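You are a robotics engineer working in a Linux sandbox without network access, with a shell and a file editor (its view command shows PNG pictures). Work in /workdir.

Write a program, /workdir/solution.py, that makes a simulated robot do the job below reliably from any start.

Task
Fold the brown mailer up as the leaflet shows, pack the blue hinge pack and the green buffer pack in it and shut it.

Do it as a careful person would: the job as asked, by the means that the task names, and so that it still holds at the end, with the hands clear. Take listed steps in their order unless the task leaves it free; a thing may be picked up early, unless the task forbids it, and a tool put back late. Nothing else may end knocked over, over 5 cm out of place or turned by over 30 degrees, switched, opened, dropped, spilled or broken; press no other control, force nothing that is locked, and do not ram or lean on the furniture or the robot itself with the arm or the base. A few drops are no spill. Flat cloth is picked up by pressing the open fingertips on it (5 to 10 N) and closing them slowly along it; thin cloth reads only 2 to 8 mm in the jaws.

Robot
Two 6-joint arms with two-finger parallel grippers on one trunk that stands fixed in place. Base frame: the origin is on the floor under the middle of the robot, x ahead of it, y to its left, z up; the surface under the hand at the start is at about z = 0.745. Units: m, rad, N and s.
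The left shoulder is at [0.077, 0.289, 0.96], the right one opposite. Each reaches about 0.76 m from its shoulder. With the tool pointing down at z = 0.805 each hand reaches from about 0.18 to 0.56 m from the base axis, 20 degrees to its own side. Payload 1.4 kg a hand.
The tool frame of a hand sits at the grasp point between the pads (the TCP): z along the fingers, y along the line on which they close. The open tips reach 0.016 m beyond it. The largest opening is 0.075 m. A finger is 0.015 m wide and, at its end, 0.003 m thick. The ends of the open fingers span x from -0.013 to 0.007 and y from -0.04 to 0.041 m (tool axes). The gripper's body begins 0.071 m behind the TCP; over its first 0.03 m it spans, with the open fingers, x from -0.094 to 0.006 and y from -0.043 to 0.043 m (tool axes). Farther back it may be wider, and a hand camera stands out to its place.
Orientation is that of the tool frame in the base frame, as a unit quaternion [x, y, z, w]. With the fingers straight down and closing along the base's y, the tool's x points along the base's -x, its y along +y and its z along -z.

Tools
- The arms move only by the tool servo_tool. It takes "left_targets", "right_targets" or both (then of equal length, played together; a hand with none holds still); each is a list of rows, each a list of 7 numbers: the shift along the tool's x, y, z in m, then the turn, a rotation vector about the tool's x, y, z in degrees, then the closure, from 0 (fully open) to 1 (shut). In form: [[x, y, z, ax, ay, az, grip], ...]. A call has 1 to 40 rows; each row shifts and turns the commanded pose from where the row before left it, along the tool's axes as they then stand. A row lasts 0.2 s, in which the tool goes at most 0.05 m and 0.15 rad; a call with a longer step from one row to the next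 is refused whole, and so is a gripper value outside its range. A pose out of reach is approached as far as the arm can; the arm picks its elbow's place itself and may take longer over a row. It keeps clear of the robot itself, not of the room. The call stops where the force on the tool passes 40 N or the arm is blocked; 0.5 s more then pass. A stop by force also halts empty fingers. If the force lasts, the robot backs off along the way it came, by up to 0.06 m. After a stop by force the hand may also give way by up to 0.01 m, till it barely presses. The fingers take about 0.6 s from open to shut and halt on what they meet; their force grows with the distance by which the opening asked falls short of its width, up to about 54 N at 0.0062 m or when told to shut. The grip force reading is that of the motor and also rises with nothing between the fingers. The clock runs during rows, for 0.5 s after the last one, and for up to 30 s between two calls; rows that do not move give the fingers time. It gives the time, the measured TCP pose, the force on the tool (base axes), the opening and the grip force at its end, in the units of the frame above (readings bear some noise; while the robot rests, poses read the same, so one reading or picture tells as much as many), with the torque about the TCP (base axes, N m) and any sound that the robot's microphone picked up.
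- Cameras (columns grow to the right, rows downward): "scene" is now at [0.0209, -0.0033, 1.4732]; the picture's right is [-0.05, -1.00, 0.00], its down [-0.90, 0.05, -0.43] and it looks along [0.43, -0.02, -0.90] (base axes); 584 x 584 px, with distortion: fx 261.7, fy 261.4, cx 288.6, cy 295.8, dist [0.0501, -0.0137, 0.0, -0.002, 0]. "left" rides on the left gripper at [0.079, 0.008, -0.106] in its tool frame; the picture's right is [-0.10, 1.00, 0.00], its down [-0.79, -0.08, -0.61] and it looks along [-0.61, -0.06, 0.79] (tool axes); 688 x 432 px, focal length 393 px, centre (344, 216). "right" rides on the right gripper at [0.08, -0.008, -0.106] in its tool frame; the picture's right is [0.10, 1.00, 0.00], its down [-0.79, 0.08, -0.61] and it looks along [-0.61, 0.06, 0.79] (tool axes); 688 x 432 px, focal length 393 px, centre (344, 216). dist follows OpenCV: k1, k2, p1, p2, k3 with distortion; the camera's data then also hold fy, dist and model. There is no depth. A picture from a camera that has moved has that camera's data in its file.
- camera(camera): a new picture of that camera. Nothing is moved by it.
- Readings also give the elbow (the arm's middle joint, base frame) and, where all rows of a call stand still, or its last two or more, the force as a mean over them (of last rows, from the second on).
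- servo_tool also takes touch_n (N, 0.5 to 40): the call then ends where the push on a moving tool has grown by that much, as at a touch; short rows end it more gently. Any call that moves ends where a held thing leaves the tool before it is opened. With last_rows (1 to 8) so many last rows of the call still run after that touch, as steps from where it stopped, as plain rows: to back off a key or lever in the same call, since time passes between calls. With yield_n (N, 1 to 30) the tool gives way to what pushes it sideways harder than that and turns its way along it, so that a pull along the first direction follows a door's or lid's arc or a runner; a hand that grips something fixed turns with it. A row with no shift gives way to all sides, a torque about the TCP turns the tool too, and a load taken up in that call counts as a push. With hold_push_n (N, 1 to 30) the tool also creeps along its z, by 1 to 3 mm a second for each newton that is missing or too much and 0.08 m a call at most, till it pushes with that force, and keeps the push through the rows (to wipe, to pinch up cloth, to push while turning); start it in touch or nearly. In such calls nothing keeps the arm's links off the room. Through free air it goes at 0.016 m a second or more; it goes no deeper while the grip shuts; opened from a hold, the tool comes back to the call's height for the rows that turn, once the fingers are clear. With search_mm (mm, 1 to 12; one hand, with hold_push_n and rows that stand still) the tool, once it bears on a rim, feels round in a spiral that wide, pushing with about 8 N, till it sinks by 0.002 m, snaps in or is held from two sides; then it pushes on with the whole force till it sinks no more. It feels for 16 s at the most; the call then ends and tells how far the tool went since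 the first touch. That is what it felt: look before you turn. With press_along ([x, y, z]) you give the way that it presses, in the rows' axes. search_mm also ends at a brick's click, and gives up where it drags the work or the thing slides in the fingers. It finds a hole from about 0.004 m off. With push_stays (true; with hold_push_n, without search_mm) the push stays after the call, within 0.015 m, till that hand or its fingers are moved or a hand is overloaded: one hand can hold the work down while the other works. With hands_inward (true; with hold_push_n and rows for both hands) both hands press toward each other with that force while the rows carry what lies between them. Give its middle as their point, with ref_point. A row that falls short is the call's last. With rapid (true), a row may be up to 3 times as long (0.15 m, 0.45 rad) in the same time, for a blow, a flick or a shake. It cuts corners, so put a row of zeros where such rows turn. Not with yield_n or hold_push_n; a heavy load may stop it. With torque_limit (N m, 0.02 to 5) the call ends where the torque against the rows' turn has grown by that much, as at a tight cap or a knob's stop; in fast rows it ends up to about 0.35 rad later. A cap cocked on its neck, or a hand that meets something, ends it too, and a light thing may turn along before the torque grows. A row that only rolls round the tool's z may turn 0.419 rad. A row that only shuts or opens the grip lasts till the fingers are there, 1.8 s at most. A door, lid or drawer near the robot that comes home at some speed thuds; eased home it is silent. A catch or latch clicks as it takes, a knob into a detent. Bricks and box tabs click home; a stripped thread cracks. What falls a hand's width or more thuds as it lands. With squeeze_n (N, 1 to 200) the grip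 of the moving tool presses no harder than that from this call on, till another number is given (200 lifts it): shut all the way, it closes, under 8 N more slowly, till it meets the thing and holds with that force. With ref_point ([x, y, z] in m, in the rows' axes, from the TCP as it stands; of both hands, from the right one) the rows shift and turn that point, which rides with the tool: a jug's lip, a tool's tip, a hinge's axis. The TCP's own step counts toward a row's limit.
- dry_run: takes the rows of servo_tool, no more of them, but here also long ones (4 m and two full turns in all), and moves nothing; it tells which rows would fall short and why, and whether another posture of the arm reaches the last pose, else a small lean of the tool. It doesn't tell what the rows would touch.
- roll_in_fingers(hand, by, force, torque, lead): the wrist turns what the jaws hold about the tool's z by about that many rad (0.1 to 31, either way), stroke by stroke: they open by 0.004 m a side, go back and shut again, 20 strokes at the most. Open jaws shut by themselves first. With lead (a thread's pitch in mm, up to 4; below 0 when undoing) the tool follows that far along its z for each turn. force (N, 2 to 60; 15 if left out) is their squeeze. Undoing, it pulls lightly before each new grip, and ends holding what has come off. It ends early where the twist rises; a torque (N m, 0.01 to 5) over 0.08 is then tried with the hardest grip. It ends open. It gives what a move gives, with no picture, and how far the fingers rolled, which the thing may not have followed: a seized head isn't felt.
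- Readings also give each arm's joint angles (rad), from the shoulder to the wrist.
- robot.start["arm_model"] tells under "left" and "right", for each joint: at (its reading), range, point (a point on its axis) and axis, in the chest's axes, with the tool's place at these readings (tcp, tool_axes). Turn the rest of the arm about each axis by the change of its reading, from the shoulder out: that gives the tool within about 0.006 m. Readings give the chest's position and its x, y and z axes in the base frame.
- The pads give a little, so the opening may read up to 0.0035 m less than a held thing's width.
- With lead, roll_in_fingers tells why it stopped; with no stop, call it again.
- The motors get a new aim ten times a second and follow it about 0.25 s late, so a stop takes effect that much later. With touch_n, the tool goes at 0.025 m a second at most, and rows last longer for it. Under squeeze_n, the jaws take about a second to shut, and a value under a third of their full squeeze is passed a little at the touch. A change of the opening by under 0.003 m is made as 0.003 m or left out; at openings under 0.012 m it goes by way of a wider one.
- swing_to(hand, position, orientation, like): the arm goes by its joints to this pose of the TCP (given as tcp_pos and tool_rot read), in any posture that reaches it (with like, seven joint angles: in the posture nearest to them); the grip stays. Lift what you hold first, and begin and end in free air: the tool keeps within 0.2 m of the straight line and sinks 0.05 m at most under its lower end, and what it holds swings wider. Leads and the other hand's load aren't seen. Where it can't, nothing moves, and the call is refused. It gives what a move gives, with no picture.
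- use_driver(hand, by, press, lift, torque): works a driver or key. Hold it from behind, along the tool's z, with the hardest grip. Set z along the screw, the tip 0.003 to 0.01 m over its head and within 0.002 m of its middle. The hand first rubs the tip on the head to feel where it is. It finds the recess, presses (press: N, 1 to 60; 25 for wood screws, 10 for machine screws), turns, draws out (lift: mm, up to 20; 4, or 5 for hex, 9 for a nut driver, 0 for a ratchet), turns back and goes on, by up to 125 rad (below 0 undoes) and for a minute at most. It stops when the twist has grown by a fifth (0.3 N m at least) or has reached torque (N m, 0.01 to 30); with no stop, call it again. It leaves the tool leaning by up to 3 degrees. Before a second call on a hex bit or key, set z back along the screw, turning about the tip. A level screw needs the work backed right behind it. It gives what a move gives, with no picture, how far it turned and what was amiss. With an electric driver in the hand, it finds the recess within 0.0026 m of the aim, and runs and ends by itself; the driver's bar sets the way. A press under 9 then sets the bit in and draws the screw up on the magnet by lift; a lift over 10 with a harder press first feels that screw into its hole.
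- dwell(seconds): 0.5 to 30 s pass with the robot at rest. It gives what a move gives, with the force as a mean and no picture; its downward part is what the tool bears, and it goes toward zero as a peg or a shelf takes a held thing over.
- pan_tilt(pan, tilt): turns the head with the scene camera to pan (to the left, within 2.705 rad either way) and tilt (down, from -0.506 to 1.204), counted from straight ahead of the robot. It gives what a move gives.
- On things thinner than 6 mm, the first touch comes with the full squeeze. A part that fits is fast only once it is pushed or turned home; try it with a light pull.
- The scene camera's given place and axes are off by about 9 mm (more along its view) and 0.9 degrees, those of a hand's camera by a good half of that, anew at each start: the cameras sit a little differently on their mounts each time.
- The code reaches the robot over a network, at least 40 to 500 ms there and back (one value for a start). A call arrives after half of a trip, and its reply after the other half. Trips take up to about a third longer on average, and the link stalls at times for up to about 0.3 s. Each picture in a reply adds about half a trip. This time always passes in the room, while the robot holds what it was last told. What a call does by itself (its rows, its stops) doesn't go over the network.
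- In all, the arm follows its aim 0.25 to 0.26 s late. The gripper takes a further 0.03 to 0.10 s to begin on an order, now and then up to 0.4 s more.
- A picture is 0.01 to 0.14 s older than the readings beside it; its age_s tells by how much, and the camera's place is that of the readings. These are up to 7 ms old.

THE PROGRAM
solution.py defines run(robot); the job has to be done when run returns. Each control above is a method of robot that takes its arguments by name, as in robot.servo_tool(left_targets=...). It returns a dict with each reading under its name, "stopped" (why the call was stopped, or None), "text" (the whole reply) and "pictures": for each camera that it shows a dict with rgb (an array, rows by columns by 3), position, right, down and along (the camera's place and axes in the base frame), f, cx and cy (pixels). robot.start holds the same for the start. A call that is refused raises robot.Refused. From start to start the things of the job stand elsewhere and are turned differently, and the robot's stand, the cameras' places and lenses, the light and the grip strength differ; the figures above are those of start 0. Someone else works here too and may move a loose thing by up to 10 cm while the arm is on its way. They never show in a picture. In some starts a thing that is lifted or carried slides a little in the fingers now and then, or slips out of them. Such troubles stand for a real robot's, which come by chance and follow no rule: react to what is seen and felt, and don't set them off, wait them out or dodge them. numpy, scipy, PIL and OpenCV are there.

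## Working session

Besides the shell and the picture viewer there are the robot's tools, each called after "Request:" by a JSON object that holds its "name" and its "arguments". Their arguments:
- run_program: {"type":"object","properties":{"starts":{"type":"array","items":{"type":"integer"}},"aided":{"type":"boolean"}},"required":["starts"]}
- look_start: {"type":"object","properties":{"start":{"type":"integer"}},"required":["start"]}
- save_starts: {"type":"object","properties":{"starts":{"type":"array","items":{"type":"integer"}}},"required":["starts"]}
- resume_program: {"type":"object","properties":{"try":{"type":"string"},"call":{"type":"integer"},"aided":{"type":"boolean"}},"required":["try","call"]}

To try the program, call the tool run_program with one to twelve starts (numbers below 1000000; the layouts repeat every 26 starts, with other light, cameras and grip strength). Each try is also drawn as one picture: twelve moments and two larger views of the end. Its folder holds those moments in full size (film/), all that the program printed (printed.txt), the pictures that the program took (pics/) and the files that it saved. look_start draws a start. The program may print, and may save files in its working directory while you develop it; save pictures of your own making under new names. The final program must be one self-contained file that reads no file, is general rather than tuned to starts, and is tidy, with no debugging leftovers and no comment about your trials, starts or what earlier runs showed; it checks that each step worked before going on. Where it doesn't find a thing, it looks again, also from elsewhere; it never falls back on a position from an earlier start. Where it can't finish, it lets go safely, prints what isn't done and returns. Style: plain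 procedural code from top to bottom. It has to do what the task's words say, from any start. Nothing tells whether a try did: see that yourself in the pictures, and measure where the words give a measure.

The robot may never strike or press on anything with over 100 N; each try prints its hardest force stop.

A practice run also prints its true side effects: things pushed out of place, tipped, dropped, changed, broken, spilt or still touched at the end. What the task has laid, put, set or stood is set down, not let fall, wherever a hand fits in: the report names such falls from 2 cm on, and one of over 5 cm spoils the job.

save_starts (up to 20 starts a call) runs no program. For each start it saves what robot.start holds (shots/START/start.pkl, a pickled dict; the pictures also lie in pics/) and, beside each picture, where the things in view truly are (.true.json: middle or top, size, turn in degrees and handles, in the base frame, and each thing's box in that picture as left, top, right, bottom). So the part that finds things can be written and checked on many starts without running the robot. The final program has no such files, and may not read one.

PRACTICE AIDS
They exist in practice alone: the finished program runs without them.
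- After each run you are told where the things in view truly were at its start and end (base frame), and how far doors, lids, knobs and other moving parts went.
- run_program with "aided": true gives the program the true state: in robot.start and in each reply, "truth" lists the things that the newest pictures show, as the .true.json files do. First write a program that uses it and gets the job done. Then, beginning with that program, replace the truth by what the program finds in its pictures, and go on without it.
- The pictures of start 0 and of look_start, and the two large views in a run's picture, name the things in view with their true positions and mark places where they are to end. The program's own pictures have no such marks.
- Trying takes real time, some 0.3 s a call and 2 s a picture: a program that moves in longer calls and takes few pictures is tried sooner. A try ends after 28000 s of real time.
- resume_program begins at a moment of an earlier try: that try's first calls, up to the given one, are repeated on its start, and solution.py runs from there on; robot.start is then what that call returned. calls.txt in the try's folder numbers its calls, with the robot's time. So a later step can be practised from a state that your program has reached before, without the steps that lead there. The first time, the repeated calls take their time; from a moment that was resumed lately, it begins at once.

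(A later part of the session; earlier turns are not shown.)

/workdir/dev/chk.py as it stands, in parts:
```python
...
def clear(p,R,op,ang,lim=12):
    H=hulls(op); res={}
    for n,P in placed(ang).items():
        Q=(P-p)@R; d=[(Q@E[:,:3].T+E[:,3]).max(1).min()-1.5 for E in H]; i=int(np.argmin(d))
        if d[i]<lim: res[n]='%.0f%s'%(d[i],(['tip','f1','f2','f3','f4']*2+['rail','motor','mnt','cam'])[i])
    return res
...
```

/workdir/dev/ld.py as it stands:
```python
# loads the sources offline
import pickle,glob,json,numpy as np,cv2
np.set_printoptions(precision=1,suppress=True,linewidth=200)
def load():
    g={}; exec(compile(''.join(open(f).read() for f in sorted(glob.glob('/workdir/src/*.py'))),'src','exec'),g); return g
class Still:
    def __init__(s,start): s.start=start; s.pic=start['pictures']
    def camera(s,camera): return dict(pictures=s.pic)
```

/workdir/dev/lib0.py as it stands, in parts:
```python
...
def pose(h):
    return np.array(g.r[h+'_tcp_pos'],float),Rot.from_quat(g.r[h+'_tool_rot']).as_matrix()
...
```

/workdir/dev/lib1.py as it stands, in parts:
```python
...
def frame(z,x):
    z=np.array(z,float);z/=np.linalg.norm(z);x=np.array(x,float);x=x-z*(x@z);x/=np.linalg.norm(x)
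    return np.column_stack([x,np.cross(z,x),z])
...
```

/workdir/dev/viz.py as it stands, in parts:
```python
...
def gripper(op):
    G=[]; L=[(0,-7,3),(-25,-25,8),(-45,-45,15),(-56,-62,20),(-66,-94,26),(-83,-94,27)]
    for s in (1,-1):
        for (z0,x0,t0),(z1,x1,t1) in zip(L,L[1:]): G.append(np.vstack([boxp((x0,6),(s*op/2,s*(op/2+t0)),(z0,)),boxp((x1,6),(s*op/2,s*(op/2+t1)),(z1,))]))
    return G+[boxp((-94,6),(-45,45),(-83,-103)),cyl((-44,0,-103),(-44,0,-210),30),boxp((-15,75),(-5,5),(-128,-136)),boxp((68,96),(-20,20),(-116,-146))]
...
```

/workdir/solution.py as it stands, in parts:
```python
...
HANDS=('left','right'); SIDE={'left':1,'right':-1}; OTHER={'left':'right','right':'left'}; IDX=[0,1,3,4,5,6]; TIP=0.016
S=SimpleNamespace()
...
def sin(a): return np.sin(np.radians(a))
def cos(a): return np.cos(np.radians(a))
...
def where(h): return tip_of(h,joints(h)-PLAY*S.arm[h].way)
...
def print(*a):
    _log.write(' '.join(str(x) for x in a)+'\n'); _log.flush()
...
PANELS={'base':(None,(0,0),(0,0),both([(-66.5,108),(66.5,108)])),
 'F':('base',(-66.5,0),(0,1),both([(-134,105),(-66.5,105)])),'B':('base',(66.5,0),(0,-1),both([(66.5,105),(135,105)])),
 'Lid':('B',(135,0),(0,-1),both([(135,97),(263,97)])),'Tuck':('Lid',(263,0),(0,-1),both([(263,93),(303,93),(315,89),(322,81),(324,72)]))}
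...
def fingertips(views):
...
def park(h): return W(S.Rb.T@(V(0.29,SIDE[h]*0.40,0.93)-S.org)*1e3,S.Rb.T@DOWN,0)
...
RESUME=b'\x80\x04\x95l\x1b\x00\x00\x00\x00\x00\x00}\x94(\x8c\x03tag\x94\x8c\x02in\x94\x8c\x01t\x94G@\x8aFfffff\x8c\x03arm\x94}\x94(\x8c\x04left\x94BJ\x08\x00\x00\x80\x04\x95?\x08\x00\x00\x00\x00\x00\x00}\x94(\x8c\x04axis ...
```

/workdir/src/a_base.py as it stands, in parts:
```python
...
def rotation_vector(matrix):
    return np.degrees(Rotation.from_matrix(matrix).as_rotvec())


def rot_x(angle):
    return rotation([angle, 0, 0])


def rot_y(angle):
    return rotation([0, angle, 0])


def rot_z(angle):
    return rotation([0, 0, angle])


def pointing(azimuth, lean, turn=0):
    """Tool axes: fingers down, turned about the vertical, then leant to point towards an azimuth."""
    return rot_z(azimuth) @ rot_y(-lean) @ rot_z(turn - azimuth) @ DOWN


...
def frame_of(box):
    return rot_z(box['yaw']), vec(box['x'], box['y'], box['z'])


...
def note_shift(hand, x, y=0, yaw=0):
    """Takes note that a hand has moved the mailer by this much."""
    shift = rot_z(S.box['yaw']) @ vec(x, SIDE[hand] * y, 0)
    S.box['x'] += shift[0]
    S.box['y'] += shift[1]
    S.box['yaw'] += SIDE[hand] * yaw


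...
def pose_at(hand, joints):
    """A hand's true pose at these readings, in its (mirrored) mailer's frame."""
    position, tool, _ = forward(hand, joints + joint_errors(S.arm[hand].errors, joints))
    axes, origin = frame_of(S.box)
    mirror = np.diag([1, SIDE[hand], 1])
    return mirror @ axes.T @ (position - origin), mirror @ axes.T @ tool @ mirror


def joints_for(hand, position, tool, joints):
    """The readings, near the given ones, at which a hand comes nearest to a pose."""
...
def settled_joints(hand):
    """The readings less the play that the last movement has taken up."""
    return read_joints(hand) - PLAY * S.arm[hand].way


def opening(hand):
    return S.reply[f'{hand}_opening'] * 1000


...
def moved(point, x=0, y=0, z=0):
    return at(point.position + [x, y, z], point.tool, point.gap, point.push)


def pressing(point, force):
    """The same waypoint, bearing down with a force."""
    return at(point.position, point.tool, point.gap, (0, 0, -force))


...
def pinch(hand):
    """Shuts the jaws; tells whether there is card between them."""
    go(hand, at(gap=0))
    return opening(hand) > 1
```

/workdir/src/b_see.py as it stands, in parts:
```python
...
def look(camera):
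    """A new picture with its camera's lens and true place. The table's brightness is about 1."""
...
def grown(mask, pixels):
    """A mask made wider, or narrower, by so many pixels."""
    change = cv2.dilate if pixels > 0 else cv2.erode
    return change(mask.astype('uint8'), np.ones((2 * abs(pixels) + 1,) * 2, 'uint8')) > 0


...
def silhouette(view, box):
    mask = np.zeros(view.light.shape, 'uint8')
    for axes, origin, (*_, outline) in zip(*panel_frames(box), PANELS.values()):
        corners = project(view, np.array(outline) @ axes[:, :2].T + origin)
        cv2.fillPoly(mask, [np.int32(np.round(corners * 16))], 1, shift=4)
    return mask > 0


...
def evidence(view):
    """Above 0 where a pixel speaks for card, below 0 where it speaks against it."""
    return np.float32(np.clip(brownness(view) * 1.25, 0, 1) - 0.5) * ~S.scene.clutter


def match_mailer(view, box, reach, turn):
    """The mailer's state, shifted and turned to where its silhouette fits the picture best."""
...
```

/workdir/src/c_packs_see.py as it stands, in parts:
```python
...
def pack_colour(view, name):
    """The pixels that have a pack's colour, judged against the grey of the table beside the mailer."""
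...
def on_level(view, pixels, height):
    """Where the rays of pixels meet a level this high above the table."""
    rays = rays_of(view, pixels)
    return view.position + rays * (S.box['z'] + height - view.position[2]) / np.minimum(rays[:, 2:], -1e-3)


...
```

```bash
cd /workdir; cat >> src/b_see.py <<'E'


def survey(*guesses):
    """Parks both hands and finds the mailer anew. Each guess is a way that its creases may now stand.

    A crease that is neither exactly flat nor exactly square is measured, too.
    """
    for hand in HANDS:
        park(hand)
    for reach, turn in ((20, 9), (60, 30)):
        view = look('scene')
        field = evidence(view)
        matches = [match_mailer(view, dict(S.box, **guess), reach, turn) for guess in guesses or [{}]]
        box = max(matches, key=lambda match: field[silhouette(view, match)].sum())
        slack = {name: 6 if 5 < box[name] < 85 and name != 'front' else 2
                 for name in PANELS if box[name] not in (0, 90)}
        box, share = fit_mailer(view, box, slack)
        if share > 0.45:
            S.box = box
            return view
    raise RuntimeError('the mailer does not look as it should')
E
cat > src/d_walls.py <<'E'

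# ------------------------------------------------------------------------------ holding and lifting

def bear_on(hand, x, y, tool, gap, force):
    """Holds flat card down with the fingertips."""
    go(hand, at((x, y, 130), tool, gap), at((x, y, 14)))
    go(hand, at((x, y, 3)), pressing(at((x, y, 3)), force), step=4)


def brace(hand):
    bear_on(hand, 0, 42, pointing(-90, 30, -90), 52.5, 14)


def lift_off(hand, x=0, y=10, z=130):
    """Eases a hand off what it bears on, takes it away by this much and parks it."""
    position = where(hand)
    go(hand, at(position), at(position + [x, y, z]))
    park(hand)


def flick(hand, edge, width, gap, top):
    """Bends up a flat flap: one fingertip is drawn onto its edge and whipped up, which hooks it."""
    tool = pointing(-90, 20)

    def fingertip(inward, z):
        return at(vec(edge[0], edge[1] - inward, z) - tool[:, 1] * gap / 2, tool, gap)

    def on_arc(angle):
        return fingertip(width - (width - 11) * cos(angle), 2 + (width - 11) * sin(angle))

    for _ in range(8):
        go(hand, fingertip(-4, max(50, where(hand)[2] - 40)), fingertip(-4, 12))
        go(hand, fingertip(-4, 1), pressing(fingertip(-4, 1), 2.5), step=4)
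        table = min(8, where(hand)[2] - fingertip(0, 0).position[2])
        go(hand, pressing(fingertip(-2, table), 2), pressing(fingertip(25, table), 1.5), step=4)
        wait(1)
        go(hand, fingertip(width - (width - 25) * cos(45), table + width * sin(45)), step=100, rapid=True)
        wait(0.5)
        if where(hand)[1] - aim(hand).position[1] > 8:
            break
        go(hand, fingertip(-15, 45), fingertip(-15, 70))
    go(hand, on_arc(55), on_arc(65), on_arc(top), step=10)
    wait(2)
    go(hand, on_arc(60), on_arc(45), fingertip(-15, 55), fingertip(-25, 75))


# ------------------------------------------------------------------------- the front and back walls

FRONT, BACK = -1, 1

# Corners of the hand camera and of the gripper's body, in the tool's axes.
BULK = np.array([(96, y, z) for y in (-20, 20) for z in (-116, -146)]
                + [(x, y, -83) for x in (6, -94) for y in (-45, 45)])


def on_ear(end, wall, ear, up, out, slant=20, gap=None):
    """The jaws round the ear of an end wall, so far up the wall and out along the ear."""
    upward = vec(end * cos(wall), 0, sin(wall))
    outward = vec(-end * sin(wall) * sin(ear), cos(ear), cos(wall) * sin(ear))
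    z, x = -outward * cos(slant) - upward * sin(slant), outward * sin(slant) - upward * cos(slant)
    return at(vec(end * 66.5, 105, 1.5) + upward * up + outward * out, np.column_stack([x, np.cross(z, x), z]), gap)


def by_back_ear(wall, ear, clearance, x=0):
    """The back wall held by its ear, with the mailer lifted as far as the gripper's bulk needs."""
    point = on_ear(BACK, wall, ear, 45, 38)
    return moved(point, x=x, z=max(0, clearance - (BULK @ point.tool.T + point.position)[:, 2].min()))


def on_front_wall(angle, up, gap=None):
    return on_ear(FRONT, angle, 0, up, -135, 90, gap)


def bend_up_back_ear(hand):
    """Lifts the flat blank's back ear, and by it draws the blank in far enough to swing the lid up."""
    bear_on(OTHER[hand], 20, 30, pointing(-90, 30), 0, 14)
    flick(hand, (95, 165), 60, OPEN, 84)
    lift_off(OTHER[hand])
    S.box[f'{hand} back ear'] = 34
    shift = 320 - S.box['x']
    if shift < -20:
        go(hand, on_ear(BACK, 0, 35, 42, 85, 0, 28), on_ear(BACK, 0, 35, 42, 38, 0))
        require(pinch(hand), 'the back ear is not in the jaws')
        go(hand, moved(aim(hand), x=shift), step=12)
        note_shift(hand, shift)
        go(hand, at(gap=28), on_ear(BACK, 0, 35, 42, 90, 0))


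def raise_back_wall(hand):
    """Overbends the back wall by its ear, then swings it back so that the front comes off the table."""
    wall, ear = S.box['back'], S.box[f'{hand} back ear']
    go(hand, on_ear(BACK, wall, ear, 45, 85, gap=28), on_ear(BACK, wall, ear, 45, 38))
    require(pinch(hand), 'the back ear is not in the jaws')
    shift = 420 - S.box['x']
    swing = ((20, 33, 10, 0), (45, 25, 20, 0), (70, 15, 25, 0), (90, 5, 25, shift / 3),
             (110, 0, 20, shift * 2 / 3), (130, -8, 22, shift), (148, -18, 22, shift))
    go(hand, *(by_back_ear(*pose) for pose in swing if pose[0] > wall), step=10, turn=4)
    note_shift(hand, shift)
    S.box.update({'back': 77, 'lid': 1, f'{hand} back ear': 8})
    require(opening(hand) > 1, 'the back ear has slipped out of the jaws')
    wait(28)
    swing = ((130, -8, 22), (110, 0, 20), (90, 5, 20), (75, 12, 15), (58, 20, 10))
    go(hand, *(by_back_ear(*pose) for pose in swing), step=10, turn=4)
    note_shift(hand, 12, -4, 3.3)


def raise_front_wall(hand):
    """Takes the front wall while the other hand keeps it off the table, and folds it up."""
    other = OTHER[hand]
    around = on_front_wall(47, 34, OPEN)
    go(hand, moved(around, x=-45, z=110))
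    for _ in range(3):
        go(hand, moved(around, x=-45, z=12))
        go(hand, moved(around, z=8), step=8)
        if pinch(hand):
            break
        go(hand, at(gap=OPEN), moved(around, x=-45, z=12))
        go(other, moved(aim(other), z=5), step=4)
    require(opening(hand) < 10, 'the front wall is not in the jaws')
    go(other, by_back_ear(74, 16, 6), step=10, turn=3)
    held = aim(other)
    go(other, at(gap=22))
    go(other, at(held.position - 70 * held.tool[:, 2] + [0, 0, 10]))
    park(other)
    shift, turn, way = 408 - S.box['x'], -S.box['yaw'] * SIDE[hand], []
    for angle, share in ((60, 0), (75, 0.3), (90, 0.7), (105, 1)):
        point = on_front_wall(angle, 30)
        way.append(at(rot_z(share * turn) @ point.position + [share * shift, 0, 2], rot_z(share * turn) @ point.tool))
    go(hand, *way, step=10, turn=4)
    note_shift(hand, shift, 0, turn)
    go(hand, on_front_wall(85, 30), on_front_wall(58, 30), step=10, turn=4)
    go(hand, at(gap=22))
    go(hand, on_front_wall(58, 120))


def raise_end_walls():
    hand = 'left' if S.box['y'] < 0 else 'right'
    ear = f'{hand} back ear'
    survey({}, {'back': 0, 'lid': 0}, {'back': 60, 'lid': 1})
    if S.box['back'] < 30:
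        bend_up_back_ear(hand)
        survey({ear: 34})
        S.box.update({'back': 0, ear: 35})
    raise_back_wall(hand)
    raise_front_wall(OTHER[hand])
    survey({'front': 50}, {'front': 0})
    require(S.box['front'] > 25 and S.box['back'] > 55, 'an end wall has not stayed up')


def crease_front_wall():
    """Pushes the front wall far over, so that it stays nearly upright."""
    hand = 'right' if S.box['y'] < 0 else 'left'
    tool = pointing(0, 20, -90)

    def behind_wall(angle, up=50, force=0):
        return at((-66.5 - up * cos(angle) - 4.5 * sin(angle), -40, 1.5 + up * sin(angle) - 4.5 * cos(angle)),
                  tool, 0, vec(sin(angle), 0, cos(angle)) * force)

    survey()
    bear_on(OTHER[hand], 0, 205, pointing(-90, 30), 0, 22)
    go(hand, at((-135, -40, 100), tool, 0), at((-130, -40, 45)))
    go(hand, *(behind_wall(angle, force=angle / 45) for angle in (30, 45, 60, 80, 100, 120, 135, 146)), step=10)
    wait(10)
    go(hand, behind_wall(130), behind_wall(110, 55), behind_wall(80, 60), at((-100, -40, 120)))
    park(hand)
    lift_off(OTHER[hand])
    survey({'front': 79}, {'front': 50})
    require(S.box['front'] > 65, 'the front wall has not stayed up')


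# ---------------------------------------------------------------------------------------- the ears

def behind_ear(end, wall, ear, up, out, tool=None):
    """The shut fingertips against the outer face of an ear."""
    share = np.interp(ear, (50, 110), (0, 1))
    if tool is None:
        tool = pointing(-85 + 10 * share, 50, -20 - 25 * share) if end == FRONT else pointing(-90 + 30 * share, 50, 45 * share)
    outside = vec(end * sin(wall) * cos(ear), sin(ear), -cos(wall) * cos(ear))
    return at(on_ear(end, wall, ear, up, out).position + 4.5 * outside, tool, 0)


def push_in_ear(hand, end, wall):
    """Folds an ear in, pushing low on it so that its wall is not bent."""
    start = behind_ear(end, wall, -20, 18, 56)
    go(hand, moved(start, y=70, z=90), moved(start, y=35, z=10), start)
    swing = ((0, 16, 50), (20, 14, 47), (40, 14, 45), (60, 14, 45), (80, 14, 45), (100, 14, 45), (120, 16, 45), (135, 18, 45))
    go(hand, *(behind_ear(end, wall, *pose) for pose in swing), step=12)
    wait(3)
    back = [behind_ear(end, wall, ear, up, 45) for ear, up in ((120, 16), (95, 14), (65, 14))]
    go(hand, *back, moved(back[-1], y=50, z=40), step=15)
    go(hand, moved(aim(hand), y=20, z=60))


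def overbend_ear(hand, end):
    """Folds an ear further in, once its wall is held upright by the other side."""
    tool = pointing(-90, 30, -95) if end == FRONT else pointing(-42, 40, -90)
    swing = [behind_ear(end, 88, ear, 40, 46, tool) for ear in (35, 55, 75, 95, 115, 135, 158)]
    go(hand, moved(swing[0], y=20, z=70), swing[0])
    go(hand, *swing[1:], step=12)
    wait(8)
    go(hand, *swing[5:1:-1], moved(swing[2], y=25, z=70), step=15)


def fold_ears(hand):
    survey()
    brace(OTHER[hand])
    push_in_ear(hand, FRONT, 78)
    push_in_ear(hand, BACK, S.box['back'])
    park(hand)
    lift_off(OTHER[hand])
    S.box[f'{hand} front ear'] = 70
    survey({f'{hand} back ear': 72}, {f'{hand} back ear': 10})
    require(S.box[f'{hand} back ear'] > 50, f'the {hand} back ear has not stayed in')


# ----------------------------------------------------------------------------------- the side walls

def across(y, z, lean, gap, pitch=28, x=-14):
    """The jaws closing across a side wall, leant outwards and pitched to keep clear of the lid."""
    return at((x, y, z), rot_x(-lean) @ pointing(0, pitch), gap)


def spanning(inner, outer):
    """The jaws with their two fingertips at these (y, z)."""
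    (y, z), span = (vec(*inner) + outer) / 2, vec(*outer) - inner
    return across(y, z, -np.degrees(np.arctan2(span[1], span[0])), np.linalg.norm(span))


def outer_tip_at(y, z, lean, gap):
    return across(y - gap / 2 * cos(lean), z + gap / 2 * sin(lean), lean, gap, pitch=25)


def inner_tip_at(y, z, lean, gap):
    return across(y + gap / 2 * cos(lean), z - gap / 2 * sin(lean), lean, gap)


def on_strip(outer, bend, along, under=0):
    """The (y, z) of a point on the side strip, so far beyond the top of its outer wall."""
    return (108 + 68 * cos(outer) + along * cos(outer + bend) + under * sin(outer + bend),
            1.5 + 68 * sin(outer) + along * sin(outer + bend) - under * cos(outer + bend))


def by_strip(outer, bend, along=42, gap=0):
    return across(*on_strip(outer, bend, along), 90 - outer - bend, gap, pitch=25)


def on_inner_wall(drop, along):
    """The (y, z) of a point on the inner wall as it turns down from the top of the outer one."""
    return 101 - along * cos(drop) - 1.5 * sin(drop), 69.5 - along * sin(drop) + 1.5 * cos(drop)


def lift_strip(hand):
    """Gets a side strip off the table and creases it, so that it stays raised."""
    for _ in range(3):
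        flick(hand, (0, 248), 72, 30, 75)
        go(hand, outer_tip_at(275, 50, 45, 60), outer_tip_at(266, 4, 55, 60), outer_tip_at(222, 4, 55, 60), step=12)
        if pinch(hand):
            break
        go(hand, at(gap=52), outer_tip_at(275, 50, 45, 60))
    require(opening(hand) > 1, f'the {hand} side strip cannot be lifted')
    go(hand, *(by_strip(*pose) for pose in ((15, 28), (30, 20), (45, 15), (60, 12), (80, 10))), step=12, turn=4)
    wait(5)
    go(hand, by_strip(60, 12), by_strip(40, 12), step=12, turn=4)
    go(hand, at(gap=30))
    go(hand, by_strip(40, 10, 95, 30), inner_tip_at(270, 90, 48, 0))


def stand_up_strip(hand):
    """Pushes the strip up from below till one finger is behind the outer wall and one over the rest."""
    go(hand, inner_tip_at(270, 50, 52, 0), inner_tip_at(262, 18, 52, 0), inner_tip_at(235, 25, 54, 0),
       inner_tip_at(*on_strip(20, 15, 37, 3), 56, 0))
    go(hand, inner_tip_at(*on_strip(40, 20, 37, 3), 58, 20), inner_tip_at(*on_strip(60, 22, 37, 3), 60, 45),
       inner_tip_at(*on_strip(80, 25, 37, 3), 62, 62), spanning((86, 99), (116, 45)), spanning((71, 83), (111, 42)),
       step=10, turn=4)


def crease_strip(hand):
    go(hand, spanning((67, 72), (111, 39)), spanning((66, 62), (111, 36)), spanning((68, 52), (111, 32)), step=10, turn=4)
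    wait(10)


def roll_in_strip(hand):
    """Rolls the inner wall down over the ears, then pinches the double wall and slides it into its slots."""
    roll = ((32, 50, 111, 25), (45, 56, 111, 18), (60, 56, 111, 15), (72, 56, 111, 14), (80, 56, 109.5, 12))
    go(hand, *(spanning(on_inner_wall(drop, along), outer) for drop, along, *outer in roll), across(103, 14, 0, 10),
       step=8, turn=3)
    S.heard = ''
    for _ in range(3):
        go(hand, at(gap=0), squeeze_n=200)
        wait(1)
        go(hand, across(104.5, 28, 0, 0), step=4, turn=2)
        go(hand, at(gap=0), squeeze_n=18)
        go(hand, *(pressing(across(104.5, 22 - force / 3, 0, 0), force) for force in (8, 16, 20)), step=4)
        wait(2)
        go(hand, at(where(hand)), step=4)
        if 'click' in S.heard:
            break
        go(hand, at(gap=16), across(104.5, 24, 0, 16), step=4)
    go(hand, at(gap=24), squeeze_n=200)
    lift_off(hand, -10, 0, 100)


def clamp_ears(hand):
    """Holds the mailer down and its end walls upright by the ears of the side that is still open."""
    go(hand, at((0, 200, 170), pointing(-90, 20, 45), OPEN), at((0, 92, 100), pointing(-90, 50, 90)))
    go(hand, at((0, 92, 76)), pressing(at((0, 92, 73)), 5), step=4)
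    go(hand, pressing(at((0, 92, 72)), 12), pressing(at((0, 92, 68), gap=24), 20), step=0.7)


def unclamp_ears(hand):
    position = where(hand)
    go(hand, at(position), at(position + [0, 10, 40]), at((0, 200, 170), pointing(-90, 20, 45)))
    park(hand)


def grip_side_wall(hand):
    go(hand, across(104.5, 130, 0, 30), across(104.5, 45, 0, 30))
    require(pinch(hand), f'the {hand} side wall is not in the jaws')


def free_side_wall(hand):
    go(hand, at(where(hand)))
    go(hand, at(gap=30))
    lift_off(hand, -20, 0, 100)


def survey_side(hand):
    """Looks at a side strip; tells whether it is locked in."""
    names = [f'{hand} {part}' for part in ('outer', 'top', 'inner')]
    survey(*(dict(zip(names, angles)) for angles in ((90, 90, 90), (70, 60, 70), (50, 45, 60), (35, 10, 10), (1, 1, 1))))
    return S.box[names[0]] > 82


def fold_side_wall(order):
    """Rolls the first or the second side strip up over its ears and locks it into the floor."""
    hand = 'left' if S.box['y'] < 0 else 'right'
    if S.box[f'{hand} outer'] == 90 and order == 'second':
        hand = OTHER[hand]
    other = OTHER[hand]
    if not survey_side(hand):
        flat = S.box[f'{hand} outer'] < 20
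        if order == 'first':
            brace(other)
        else:
            grip_side_wall(other)
            go(other, pressing(aim(other), 14), step=4)
        if flat and order == 'second':
            overbend_ear(hand, FRONT)
            overbend_ear(hand, BACK)
        if flat:
            lift_strip(hand)
        stand_up_strip(hand)
        if order == 'first':
            lift_off(other)
            clamp_ears(other)
        crease_strip(hand)
        if order == 'first':
            unclamp_ears(other)
        roll_in_strip(hand)
        if order == 'second':
            free_side_wall(other)
        S.box.update({'front': 88, 'back': 88, f'{hand} front ear': 90, f'{hand} back ear': 90})
        require(survey_side(hand), f'the {hand} side wall has not locked')
    go(hand, at((0, 103, 130), pointing(0, 22, -90), 0), at((0, 103, 85)))
    go(hand, at((0, 103, 73)), pressing(at((0, 103, 72)), 22), step=4)
    wait(2)
    go(hand, at((0, 103, 72)), at((0, 103, 130)))
    require(survey_side(hand), f'the {hand} side wall has not locked')


def centre_mailer():
    """Slides the tray by a side wall to where both hands reach all round it."""
    hand = 'left' if S.box['y'] < 0 else 'right'
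    survey()
    grip_side_wall(hand)
    S.box.update(x=420, y=0, yaw=0)
    go(hand, across(104.5, 45, 0, 0), step=12, turn=3)
    free_side_wall(hand)
    survey()
    require(np.hypot(S.box['x'] - 420, S.box['y']) < 20 and abs(S.box['yaw']) < 8, 'the tray has not come along')
E
cat > src/e_packs.py <<'E'

# ---------------------------------------------------------------------------------------- the packs

def to_mailer(hand, x, y, bearing):
    """A place on the table and a bearing, from the base frame to a hand's mailer frame."""
    axes, origin = frame_of(S.box)
    return axes.T @ (vec(x, y, S.box['z']) - origin) * [1, SIDE[hand], 1], (bearing - S.box['yaw']) * SIDE[hand]


def reaches(hand, point):
    """Whether a hand can take a pose."""
    joints = joints_for(hand, point.position, point.tool, S.arm[hand].home)
    position, tool = pose_at(hand, joints)
    return np.linalg.norm(position - point.position) < 2 and np.linalg.norm(rotation_vector(tool @ point.tool.T)) < 2


def plan_grasp(hand, x, y, bearing):
    """The grasp of a pack across its width, its pitch, and how far it lies behind the pack's middle.

    In the mailer the gripper's body has to stay clear of the upright lid: either the hand is pitched,
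    or, where its camera would then meet the robot, it takes the pack nearer to its end.
    """
    bearing = (bearing + 90) % 180 - 90
    for pitch in (28, 20, 12, 5):
        behind = max(0, 94 * cos(pitch) - 87 * sin(pitch) - 52)
        for heading in (bearing, bearing - np.copysign(180, bearing)):
            middle, azimuth = to_mailer(hand, x, y, heading)
            grasp = at(middle + [-behind * cos(azimuth), -behind * sin(azimuth), 7], pointing(azimuth, pitch, azimuth), OPEN)
            camera = x - (behind + 96 * cos(pitch) + 162 * sin(pitch)) * cos(heading) - 20 * abs(sin(heading))
            if camera > TRUNK and abs(heading) < 120 and reaches(hand, grasp) and reaches(hand, moved(grasp, z=100)):
                return grasp, pitch, behind
    raise RuntimeError('a pack lies out of reach')


def search_pack(name):
    """Looks for a pack with the scene camera, and failing that with the hand cameras."""
    found = find_pack(survey(), name)
    for hand in HANDS:
        for x, y in ((330, 330), (470, 330), (400, 450), (400, 180)):
            if found is None:
                go(hand, at(to_mailer(hand, x, SIDE[hand] * y, 0)[0] + [0, 0, 220], pointing(0, 0), OPEN))
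                found = find_pack(look(hand), name)
        park(hand)
    require(found, f'the {name} is not to be seen')
    return found


def place_in_tray(view, name):
    """The middle of a pack's colour within the tray, in the mailer's frame, or None."""
    pixels = np.argwhere(pack_colour(view, name))[:, ::-1]
    if len(pixels) == 0:
        return None
    axes, origin = frame_of(S.box)
    points = (on_level(view, pixels, 20) - origin) @ axes
    points = points[(np.abs(points[:, :2]) < (75, 100)).all(1)]
    return np.percentile(points, (5, 95), axis=0).mean(0) if len(points) > 80 else None


def pack(name, y):
    """Lays a pack lengthwise in the tray, this far to the left of its middle."""
    if place_in_tray(survey(), name) is not None:
        return
    found = search_pack(name)
    hand = 'left' if found[1] > S.box['y'] else 'right'
    width = PACKS[name][0][0]
    for _ in range(3):
        grasp, pitch, behind = plan_grasp(hand, *found)
        hover = at(grasp.position + grasp.tool @ [15, 0, -80], grasp.tool, OPEN)
        go(hand, moved(hover, z=50), hover)
        before, found = found, find_pack(look(hand), name)
        require(found, f'the {name} is not where it was')
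        if np.hypot(found[0] - before[0], found[1] - before[1]) < 15:
            break
    grasp, pitch, behind = plan_grasp(hand, *found)
    go(hand, moved(grasp, z=30))
    go(hand, grasp, step=10)
    go(hand, at(gap=0), squeeze_n=12)
    require(abs(opening(hand) - width) < 6, f'the {name} is not in the jaws')
    over = at((4 - behind, SIDE[hand] * y, 105), pointing(0, pitch), 0)
    go(hand, at(grasp.position + [0, 0, 100]), over)
    require(abs(opening(hand) - width) < 6, f'the {name} has slipped out of the jaws')
    over = at(2 * over.position - where(hand), over.tool)
    go(hand, at((*over.position[:2], 35)))
    go(hand, at((*over.position[:2], 9)), step=5)
    go(hand, at(gap=width + 9), squeeze_n=200)
    go(hand, moved(aim(hand), x=-19, z=120))
    require(place_in_tray(survey(), name) is not None, f'the {name} is not in the tray')
E
cat > src/f_lid.py <<'E'

# ------------------------------------------------------------------------------------------ the lid

def on_lid(lid, point):
    """A point on the lid at this angle, given from the middle of its hinge with the lid upright."""
    return vec(66.5, 0, 70) + rot_y(-lid) @ point


def on_tuck(lid, tuck, y, along, outside=0):
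    return on_lid(lid, vec(0, y, 128) + rot_y(-tuck) @ vec(outside, 0, along))


def by_tuck(lid, tuck, y=62, gap=None):
    """The jaws round the tuck flap, from the side."""
    return at(on_tuck(lid, tuck, y, 32), rot_y(-lid - tuck) @ pointing(-90, 75, -90), gap)


def by_wing(wing, along=32, gap=None):
    return at(on_lid(0, vec(-along * sin(wing), 97 + along * cos(wing), 78)), pointing(wing - 90, 62, wing - 90), gap)


def behind_wing(wing, gap=40):
    """One fingertip against the outer face of a wing, the other one behind the lid."""
    point = vec(-34 * sin(wing) + 2 * cos(wing) + gap / 2, 97 + 34 * cos(wing) + 2 * sin(wing), 70)
    return at(on_lid(0, point), pointing(-90, 68, -90), gap)


def squeezing_wing(wing):
    """The jaws closing a wing towards the lid."""
    gap = 36 * sin(wing) + 5
    return at(on_lid(0, vec(1.5 - gap / 2, 97 + 36 * cos(wing), 70)), pointing(-90, 68, -90), gap)


def behind_lid(lid, force=0):
    return at(on_lid(lid, vec(5, 30, 100)), pointing(-104, 56, -104), 0, rot_y(-lid) @ [-force, 0, 0])


def front_tip_on_tuck(lid, tuck, pitch):
    tool = pointing(0, pitch, -90)
    return at(on_tuck(lid, tuck, 22, 36, 1.5) + 29 * tool[:, 1], tool, 58)


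def astride(lid, tuck, force):
    """One fingertip on the tuck flap and one on the lid, so that the jaws set the angle between them."""
    front, back = on_tuck(lid, tuck, 22, 36, 1.5), on_lid(lid, vec(1.5, 22, 96))
    span = back - front
    return at((front + back) / 2, pointing(0, np.degrees(np.arctan2(span[2], span[0])), -90), np.linalg.norm(span),
              (force, 0, -force / 3))


def back_tip_on_lid(lid, pitch, gap, force):
    tool = pointing(0, pitch, -90)
    return pressing(at(on_lid(lid, vec(1.5, 22, 96)) - tool[:, 1] * gap / 2, tool, gap), force)


def steady(hand):
    """Holds the tray down by the top of a side wall."""
    top = across(105.5, 72, 35, 0, pitch=20, x=-30)
    go(hand, moved(top, y=45, z=68), moved(top, z=13))
    go(hand, moved(top, z=1), pressing(top, 22), step=4)


def fold_tuck(hand):
    survey()
    steady(OTHER[hand])
    tuck = S.box['tuck']
    go(hand, by_tuck(0, tuck, 170, 45), by_tuck(0, tuck))
    require(pinch(hand), 'the tuck flap is not in the jaws')
    go(hand, *(by_tuck(-angle / 7, angle) for angle in (20, 40, 60, 80, 110) if angle > tuck), step=12)
    wait(8)
    go(hand, by_tuck(-4, 80), by_tuck(3, 60), step=12)
    go(hand, at(gap=37))
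    go(hand, by_tuck(0, 60, 170))
    park(hand)
    lift_off(OTHER[hand], 0, 50, 60)
    survey({'tuck': 55}, {'tuck': 10})
    require(S.box['tuck'] > 42, 'the tuck flap has not stayed bent')


def fold_wing(hand):
    """Bends a wing of the lid in, then squeezes it right over so that it stays square."""
    name = f'{hand} wing'
    survey()
    steady(OTHER[hand])
    if S.box[name] < 30:
        go(hand, by_wing(0, 110, 45), by_wing(0))
        require(pinch(hand), f'the {name} is not in the jaws')
        go(hand, *(by_wing(angle) for angle in (20, 40, 60, 80, 100)), step=12)
        wait(5)
        go(hand, by_wing(75), by_wing(55), step=12)
        go(hand, at(gap=30))
        go(hand, by_wing(50, 105))
    start = behind_wing(20)
    go(hand, moved(start, -20, 70, 10), moved(start, y=40), moved(start, y=5))
    go(hand, *(behind_wing(angle) for angle in (40, 60, 80, 100, 120)), step=10)
    go(hand, *(squeezing_wing(angle) for angle in (130, 140, 160)), step=8)
    wait(10)
    go(hand, squeezing_wing(135), behind_wing(110, 44), behind_wing(80, 46), step=10)
    go(hand, moved(behind_wing(80, 46), y=80, z=20))
    park(hand)
    lift_off(OTHER[hand], 0, 50, 60)
    survey({name: 88}, {name: 55}, {name: 10})
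    require(S.box[name] > 80, f'the {name} has not stayed in')


def shut_lid(hand):
    """Tips the lid till its wings are in, bends the tuck flap behind the front wall and presses it home."""
    survey(*({'lid': angle} for angle in (1, 20, 35, 50, 65)))
    steady(OTHER[hand])
    if S.box['lid'] < 25:
        start = behind_lid(-8)
        go(hand, moved(start, 10, 130, 20), moved(start, y=60), start)
        go(hand, *(behind_lid(angle, 3) for angle in (10, 25, 40, 55, 66)), step=10)
        wait(10)
        go(hand, behind_lid(55), behind_lid(35), moved(behind_lid(35), y=90, z=50))
        park(hand)
    start = front_tip_on_tuck(20, 60, 18)
    go(hand, at(start.position + [-20, 60, 30], pointing(0, 30, -90), start.gap), moved(start, z=12))
    go(hand, *(front_tip_on_tuck(lid, 62, pitch) for lid, pitch in ((30, 15), (42, 10), (52, 8))), step=8)
    go(hand, astride(54, 82, 1.5), astride(54, 100, 3), astride(55, 120, 4.5), step=6, turn=4)
    go(hand, astride(62, 118, 4.5), astride(69, 114, 4), step=6, turn=3)
    go(hand, back_tip_on_lid(72, 35, 48, 4), back_tip_on_lid(76, 18, 55, 4), back_tip_on_lid(80, 0, 58, 4), step=6, turn=4)
    go(hand, back_tip_on_lid(90, 0, 58, 4), back_tip_on_lid(91, 0, 58, 10), step=5)
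    wait(25)
    go(hand, back_tip_on_lid(90, 0, 58, 0), back_tip_on_lid(80, 0, 58, 0), step=4)
    lift_off(hand, 0, 0, 90)
    lift_off(OTHER[hand], 0, 50, 60)
    survey({'lid': 89, 'tuck': 90}, *({'lid': angle} for angle in (20, 35, 50, 65)))
    require(S.box['lid'] > 83, 'the lid has not stayed shut')


# ------------------------------------------------------------------------------------------ the job

STEPS = [
    ('finding the mailer', calibrate),
    ('raising the front and back walls', raise_end_walls),
    ('creasing the front wall', crease_front_wall),
    ('folding in the left ears', fold_ears, 'left'),
    ('folding in the right ears', fold_ears, 'right'),
    ('locking the first side wall', fold_side_wall, 'first'),
    ('locking the second side wall', fold_side_wall, 'second'),
    ('centring the tray', centre_mailer),
    ('packing the blue hinge pack', pack, 'blue hinge pack', 36),
    ('packing the green buffer pack', pack, 'green buffer pack', -38),
    ('folding the tuck flap', fold_tuck, 'left'),
    ('folding in the left wing', fold_wing, 'left'),
    ('folding in the right wing', fold_wing, 'right'),
    ('shutting the lid', shut_lid, 'right'),
]


def let_go():
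    """Eases both hands, opens them a little, backs them out along their fingers and parks them."""
    for hand in HANDS:
        go(hand, at(where(hand)), step=8)
        go(hand, at(gap=min(OPEN, opening(hand) + 20)), squeeze_n=200)
    for hand in HANDS:
        held = aim(hand)
        if held.position[2] < 170 or abs(held.position[1]) < 200:
            go(hand, at(held.position - 60 * held.tool[:, 2] + [0, 0, 10]), step=12)
            go(hand, moved(aim(hand), y=20, z=max(0, 130 - aim(hand).position[2])))
        park(hand)


def attempt(step, *arguments):
    """Runs a step, up to three times; returns what kept it from being done, or None."""
    for _ in range(3):
        try:
            return step(*arguments)
        except (RuntimeError, S.robot.Refused) as trouble:
            reason = str(trouble)
        try:
            let_go()
        except (RuntimeError, S.robot.Refused):
            break
    return reason


def run(robot):
    set_up(robot)
    for index, (_, *step) in enumerate(STEPS):
        trouble = attempt(*step)
        if trouble:
            print(f'Not done, because {trouble}:', ', '.join(name for name, *_ in STEPS[index:]))
            return
E
cat > dev/hooks.py <<'E'

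# ==== development hooks
import pickle, sys, traceback
np.set_printoptions(precision=1,suppress=True,linewidth=200)
D=SimpleNamespace(calls=0,log=open('log.txt','w'),ck=[],ang={},true0=None,blank=None,raw=None,things={},surveys=[],last='')
def log(*a): D.log.write(' '.join(str(x) for x in a)+'\n'); D.log.flush()
def _ab(n):
    w=n.split(); return {'front':'F','back':'B','lid':'Lid','tuck':'Tuck'}.get(n) or w[0][0]+{'front':'fe','back':'be','outer':'O','top':'T','inner':'I','wing':'W'}[w[1]]
_TN={'front wall':'F','back wall':'B','lid':'Lid','tuck flap':'Tuck'}
for _s in HANDS: _TN.update({_s+' '+a:_s[0]+b for a,b in (('front ear','fe'),('back ear','be'),('outer wall','O'),('wall top','T'),('inner wall','I'),('lid wing','W'))})
class Proxy:
    def __init__(s,r): s._r=r; s.start=r.start; s.Refused=r.Refused; s.note(r.start)
    def note(s,r):
        t=r.get('truth')
        if t is None: return
        for x in (t['things'] if isinstance(t,dict) else t):
            n=x['name'].replace('brown mailer ','')
            if n in _TN and 'now' in x: D.ang[_TN[n]]=x['now']
            if n=='brown mailer': D.raw=(np.array(x['centre'])*1e3,x['yaw']+90,x['tilt'])
            if n in PACKS: D.things[n]=(np.array(x['centre'])*1e3,x['yaw']+90,x['tilt'])
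    def __getattr__(s,name):
        def f(**kw):
            D.calls+=1; r=getattr(s._r,name)(**kw); s.note(r)
            extra=[l for l in r['text'].split('\n') if l and not l.startswith(('time_s','left_','right_','left joints','right joints','chest','head pan','stopped','stops so far','pictures','camera'))] if name!='camera' else []
            if r.get('stopped') or extra: log('  !',D.calls,r.get('stopped') or '',extra)
            return r
        return f
def _inbox(t):
    c=t[0]-D.true0[0]+D.blank[0] if D.true0 else t[0]; a,o=frame_of(S.box); return a.T@(c-o),t[1]-(D.true0[1]-D.blank[1] if D.true0 else 0)-S.box['yaw'],t[2]
def _state(full=False):
    if D.raw is None: return ''
    p,y,t=_inbox(D.raw); now={n:round(a) for n,a in D.ang.items()}; old=D.last or {}
    s='box %s %.0f%s '%(np.round(p).astype(int),y,' TILT %d'%t if t>2 else '')+' '.join('%s=%d'%(n,a) for n,a in sorted(now.items()) if (a if full else abs(a-old.get(n,0))>1))
    D.last={n:(a if full or abs(a-old.get(n,0))>1 else old.get(n,0)) for n,a in now.items()}; return s
def _caller():
    f=sys._getframe(2)
    while f.f_code.co_name in ('pinch','<genexpr>'): f=f.f_back
    return '%s:%d'%(f.f_code.co_name,f.f_lineno-f.f_code.co_firstlineno)
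_go,_wait,_survey,_attempt,_run,_require,_fit,_find,_adjust=go,wait,survey,attempt,run,require,fit_mailer,find_pack,adjust
def go(hand,*way,**kw):
    c=_caller(); _go(hand,*way,**kw); p,R=pose_at(hand,settled_joints(hand)); a=aim(hand); e=p-a.position; w=[x for x in way if x.position is not None]
    short=np.linalg.norm(w[-1].position-a.position) if w else 0
    if c.startswith('park') and np.linalg.norm(e)<4: return
    log('%d t=%.0f %s %s'%(D.calls,S.reply['time_s'],hand[0],c),np.round(p).astype(int),'e',np.round(e).astype(int),'%.0f'%np.linalg.norm(rotation_vector(R@a.tool.T)),'F',np.round(S.reply[hand+'_ft_force']).astype(int),'op %.0f'%opening(hand),'SHORT %.0f'%short if short>2 else '','|',_state())
def wait(seconds):
    _wait(seconds)
    if seconds>1: log('%d   wait %g |'%(D.calls,seconds),_state())
def fit_mailer(view,box,slack):
    b,q=_fit(view,box,slack); m=silhouette(view,b); e=evidence(view); D.q='q=%.2f miss=%d extra=%d'%(q,np.sum((e<0)&grown(m,-1)),np.sum((e>0)&grown(m,20)&~grown(m,1)))
    if q<=.45: log('  POOR FIT',D.q)
    return b,q
def survey(*g):
    old=dict(S.box); c=_caller()
    try: v=_survey(*g)
    finally: D.surveys.append(dict(call=D.calls,box=old,guesses=g,ang=dict(D.ang)))
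    log('%d SURVEY %s at %.0f %.0f %.1f moved %.0f %.0f'%(D.calls,c,S.box['x'],S.box['y'],S.box['yaw'],S.box['x']-old['x'],S.box['y']-old['y']),D.q,' '.join('%s=%.0f'%(_ab(n),S.box[n]) for n in PANELS if S.box[n] not in (0,90)),'\n      TRUE',_state(True))
    return v
def find_pack(view,name):
    r=_find(view,name); t=D.things.get(name)
    log('%d PACK'%D.calls,name,view.camera,r and np.array(r),'true',t and (t[0]-D.true0[0]+D.blank[0],round(t[1]%180),t[2])); return r
def adjust(s,f,rough):
    r=_adjust(s,f,rough)
    if len(f)==2:
        log('ADJUST',len(s),'misfit %.2f'%r,{k:round(S.box[k],1) for k in ('x','y','z','yaw')},D.raw,*[(h,S.arm[h].errors) for h in HANDS])
        if D.raw: D.true0=D.raw; D.blank=(frame_of(S.box)[1],S.box['yaw'])
    return r
def require(c,t):
    if not c: log('%d FAILED'%D.calls,t)
    _require(c,t)
def checkpoint(tag):
    D.ck.append(dict(tag=tag,call=D.calls,t=S.reply['time_s'],step=D.step,state=pickle.dumps(({k:v for k,v in vars(S).items() if k not in ('robot','reply')},{k:getattr(D,k) for k in ('ang','true0','blank','raw','things')}))))
    pickle.dump(dict(ck=D.ck,surveys=D.surveys),open('ck.pkl','wb'))
def attempt(step,*a):
    D.step=[i for i,s in enumerate(_ALL) if s[1:]==(step,*a)][0]; log('== STEP',D.step,step.__name__,*a,'call',D.calls,'t=%.0f'%S.reply['time_s']); checkpoint('step'); r=_attempt(step,*a)
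    for n,t in D.things.items():
        if step is pack and n==a[0]: log('   PLACED',*_inbox(t))
    return r
_ALL=list(STEPS); _set_up=set_up
def set_up(robot):
    if RESUME is None: return _set_up(robot)
    ck=pickle.loads(RESUME); assert abs(ck['t']-robot.start['time_s'])<1.5,(ck['t'],robot.start['time_s'])
    s,d=pickle.loads(ck['state']); vars(S).update(s); vars(D).update(d); D.calls=ck['call']; S.robot=robot; S.reply=robot.start
    if 'left_joint angles' not in S.reply: _wait(0.5)
def run(robot):
    STEPS[:]=_ALL[pickle.loads(RESUME)['step'] if RESUME else 0:UNTIL]
    try: _run(Proxy(robot)); log('== END t=%.0f'%S.reply['time_s'],_state(True))
    except BaseException: log(traceback.format_exc()); raise
    finally: checkpoint('end')
E
cat > dev/mk.py <<'E'
# mk.py [final] [RUN:step] [until=N] : builds solution.py
import sys,glob,pickle
s=''.join(open(f).read() for f in sorted(glob.glob('/workdir/src/*.py'))); A=sys.argv[1:]
if 'final' not in A:
    res=None; until=None
    for a in A:
        if a.startswith('until='): until=int(a[6:])
        elif ':' in a:
            run,step=a.split(':'); d=glob.glob('/workdir/runs/%s*'%run); assert len(d)==1,d
            ck=[c for c in pickle.load(open(d[0]+'/ck.pkl','rb'))['ck'] if c['tag']=='step' and c['step']==int(step)][0]; res=pickle.dumps(ck); print('resume',d[0].split('/')[-1],'call',ck['call'],'t',ck['t'])
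    s+=open('/workdir/dev/hooks.py').read()+'RESUME=%r\nUNTIL=%r\n'%(res,until)
    s+=''.join(open('/workdir/dev/'+a).read() for a in A if a.endswith('.py'))
compile(s,'solution.py','exec'); open('/workdir/solution.py','w').write(s); print(len(s.split('\n')),'lines')
E
python3 dev/mk.py until=2; python3 -m pyflakes solution.py 2>&1 | head; grep -rh "heard" runs/050_start2/log.txt | head -3
```

```text
1506 lines
python3.13: No module named pyflakes
  TEXT ['heard: click, click']
```

```bash
cd /workdir; cat > dev/mock.py <<'E'
# offline rehearsal with a perfect robot: python errors, long rows, IK shortfalls, clearances
import sys; sys.path.insert(0,'/workdir/dev')
from ld import *; import viz
from scipy.spatial import cKDTree
def dense(G): return np.vstack([np.vstack([x,(x[:,None]+x[None]).reshape(-1,3)/2]) if len(x)<17 else np.vstack([x[:13]*t+x[13:]*(1-t) for t in np.linspace(0,1,9)]) for x in G])
def make(box,lim=(25,35,5),geo=True):
    g=load(); S=g['S']; st=pickle.load(open('/workdir/shots/0/start.pkl','rb')); trace=[]
    class Mock:
        start=st; Refused=KeyError; width=2; t=0
        def servo_tool(s,**kw):
            r=dict(S.reply,text='heard: click',stopped=None); k=3 if kw.get('rapid') else 1
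            for h in g['HANDS']:
                a=S.arm[h]; r[h+'_joint angles']=np.insert(a.joints+g['PLAY']*a.way,2,0); r[h+'_opening']=max(a.gap,s.width)/1e3
                for row in kw.get(h+'_targets',[]):
                    s.t+=.2
                    if np.linalg.norm(row[:3])>.05*k or np.linalg.norm(row[3:6])>8.5*k: print('LONG ROW',h,np.round(row,3))
            s.t+=.7
            return r
        def dwell(s,seconds): s.t+=seconds; return s.servo_tool()
    g['set_up'](Mock()); S.box=g['flat_blank'](*box[:2],745,box[2] if len(box)>2 else 0)
    def survey(*gs):
        for h in g['HANDS']: g['park'](h)
        if gs: S.box.update(gs[g['pick_guess'](gs)])
    g['survey']=survey; g['pick_guess']=lambda gs:0; jf=g['joints_for']; go=g['go']
    def joints_for(h,p,R,q):
        q=jf(h,p,R,q); pp,RR=g['pose_at'](h,q); trace.append((h,q,np.linalg.norm(p-pp),np.linalg.norm(g['rotation_vector'](R@RR.T)))); return q
    def parts(h,q,op):
        a=S.arm[h]; R=np.eye(3); t=a.chest; P=[];A=[]
        for ax,pt,d in zip(a.axes,a.points,q-a.home):
            P.append(R@pt+t);A.append(R@ax); r=g['rotation'](ax*np.degrees(d)); t=R@(pt-r@pt)+t; R=R@r
        p,R,_=g['forward'](h,q); wc=p+R@[-44,0,-182]; d=(P[4]-wc)/np.linalg.norm(P[4]-wc)
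        return [x@R.T+p for x in viz.gripper(op)]+[viz.cyl(wc+d*30,wc+d*88,31),viz.cyl(P[3]-A[3]*35,P[3]+A[3]*35,31),viz.cyl(P[3],P[2],28)]
    def go2(h,*way,**kw):
        trace.clear(); op=S.arm[h].gap; go(h,*way,**kw); w=[999,999,999,0,0]; o=g['OTHER'][h]; f=sys._getframe(1)
        O=cKDTree(dense(parts(o,S.arm[o].joints,S.arm[o].gap))) if geo else None
        for _,q,e0,e1 in trace[::2]+trace[-1:]:
            w[3:]=max(w[3],e0),max(w[4],e1)
            if not geo: continue
            C=parts(h,q,min(op,S.arm[h].gap)); A=dense(C); d=np.linalg.norm(np.maximum(0,np.c_[A[:,0]-160,np.abs(A[:,2]-848)-18,np.abs(A[:,1])-350]),axis=1).min()
            w[:3]=min(w[0],d),min(w[1],O.query(A)[0].min()),min(w[2],min(x[:,2].min() for x in C[10:])-745)
        if w[0]<lim[0] or w[1]<lim[1] or w[2]<lim[2] or w[3]>2 or w[4]>3: print(box,f.f_code.co_name,f.f_lineno-f.f_code.co_firstlineno,h,g['aim'](h).position.round(),'plate %.0f hands %.0f table %.0f ik %.0f %.0f'%tuple(w))
    g['joints_for']=joints_for; g['go']=go2
    return g
if __name__=='__main__':
  for box in eval(sys.argv[1]):
    g=make(box); S=g['S']; n=[0]
    for name,step,*a in g['STEPS'][1:]:
        n[0]=0
        def pg(gs):
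            n[0]+=1
            return -1 if step.__name__=='fold_side_wall' and n[0]==1 else 0
        g['pick_guess']=pg; S.robot.width=2
        if step.__name__=='pack':
            c=[0]; S.robot.width=g['PACKS'][a[0]][0][0]; g['look']=lambda c:None
            g['place_in_tray']=lambda v,n:(c.__setitem__(0,c[0]+1),None if c[0]==1 else 1)[1]; g['find_pack']=lambda v,n:(340,330 if a[1]>0 else -300,20)
        step(*a)
    print(box,'time %.0f'%S.robot.t)
E
time python3 dev/mock.py "[(375,-25),(292,75)]"
```

```text
(375, -25) raise_front_wall 6 right [-135.  -30.   38.] plate 12 hands 185 table 68 ik 0 0
(375, -25) raise_front_wall 7 right [-90. -30.  34.] plate 16 hands 146 table 64 ik 0 0
(375, -25) pack 10 left [-128.  313.   71.] plate 7 hands 560 table 128 ik 0 0
(375, -25) pack 16 left [-80. 330.  37.] plate 10 hands 562 table 94 ik 0 0
(375, -25) pack 10 right [-128.  317.   71.] plate 7 hands 557 table 128 ik 0 0
(375, -25) pack 16 right [-80. 300.  37.] plate 10 hands 562 table 94 ik 0 0
(375, -25) shut_lid 6 right [ 85.  30. 168.] plate 153 hands 167 table 154 ik 0 6
(375, -25) time 1154
(292, 75) raise_front_wall 6 left [-135.  -30.   38.] plate 12 hands 185 table 68 ik 0 0
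(292, 75) raise_front_wall 7 left [-90. -30.  34.] plate 16 hands 146 table 64 ik 0 0
(292, 75) pack 10 left [-128.  313.   71.] plate 7 hands 560 table 128 ik 0 0
(292, 75) pack 16 left [-80. 330.  37.] plate 10 hands 562 table 94 ik 0 0
(292, 75) pack 10 right [-128.  317.   71.] plate 7 hands 557 table 128 ik 0 0
(292, 75) pack 16 right [-80. 300.  37.] plate 10 hands 562 table 94 ik 0 0
(292, 75) shut_lid 6 right [ 85.  30. 168.] plate 153 hands 167 table 154 ik 0 6
(292, 75) time 1152
real	0m39.100s
user	0m38.924s
sys	0m0.169s
```

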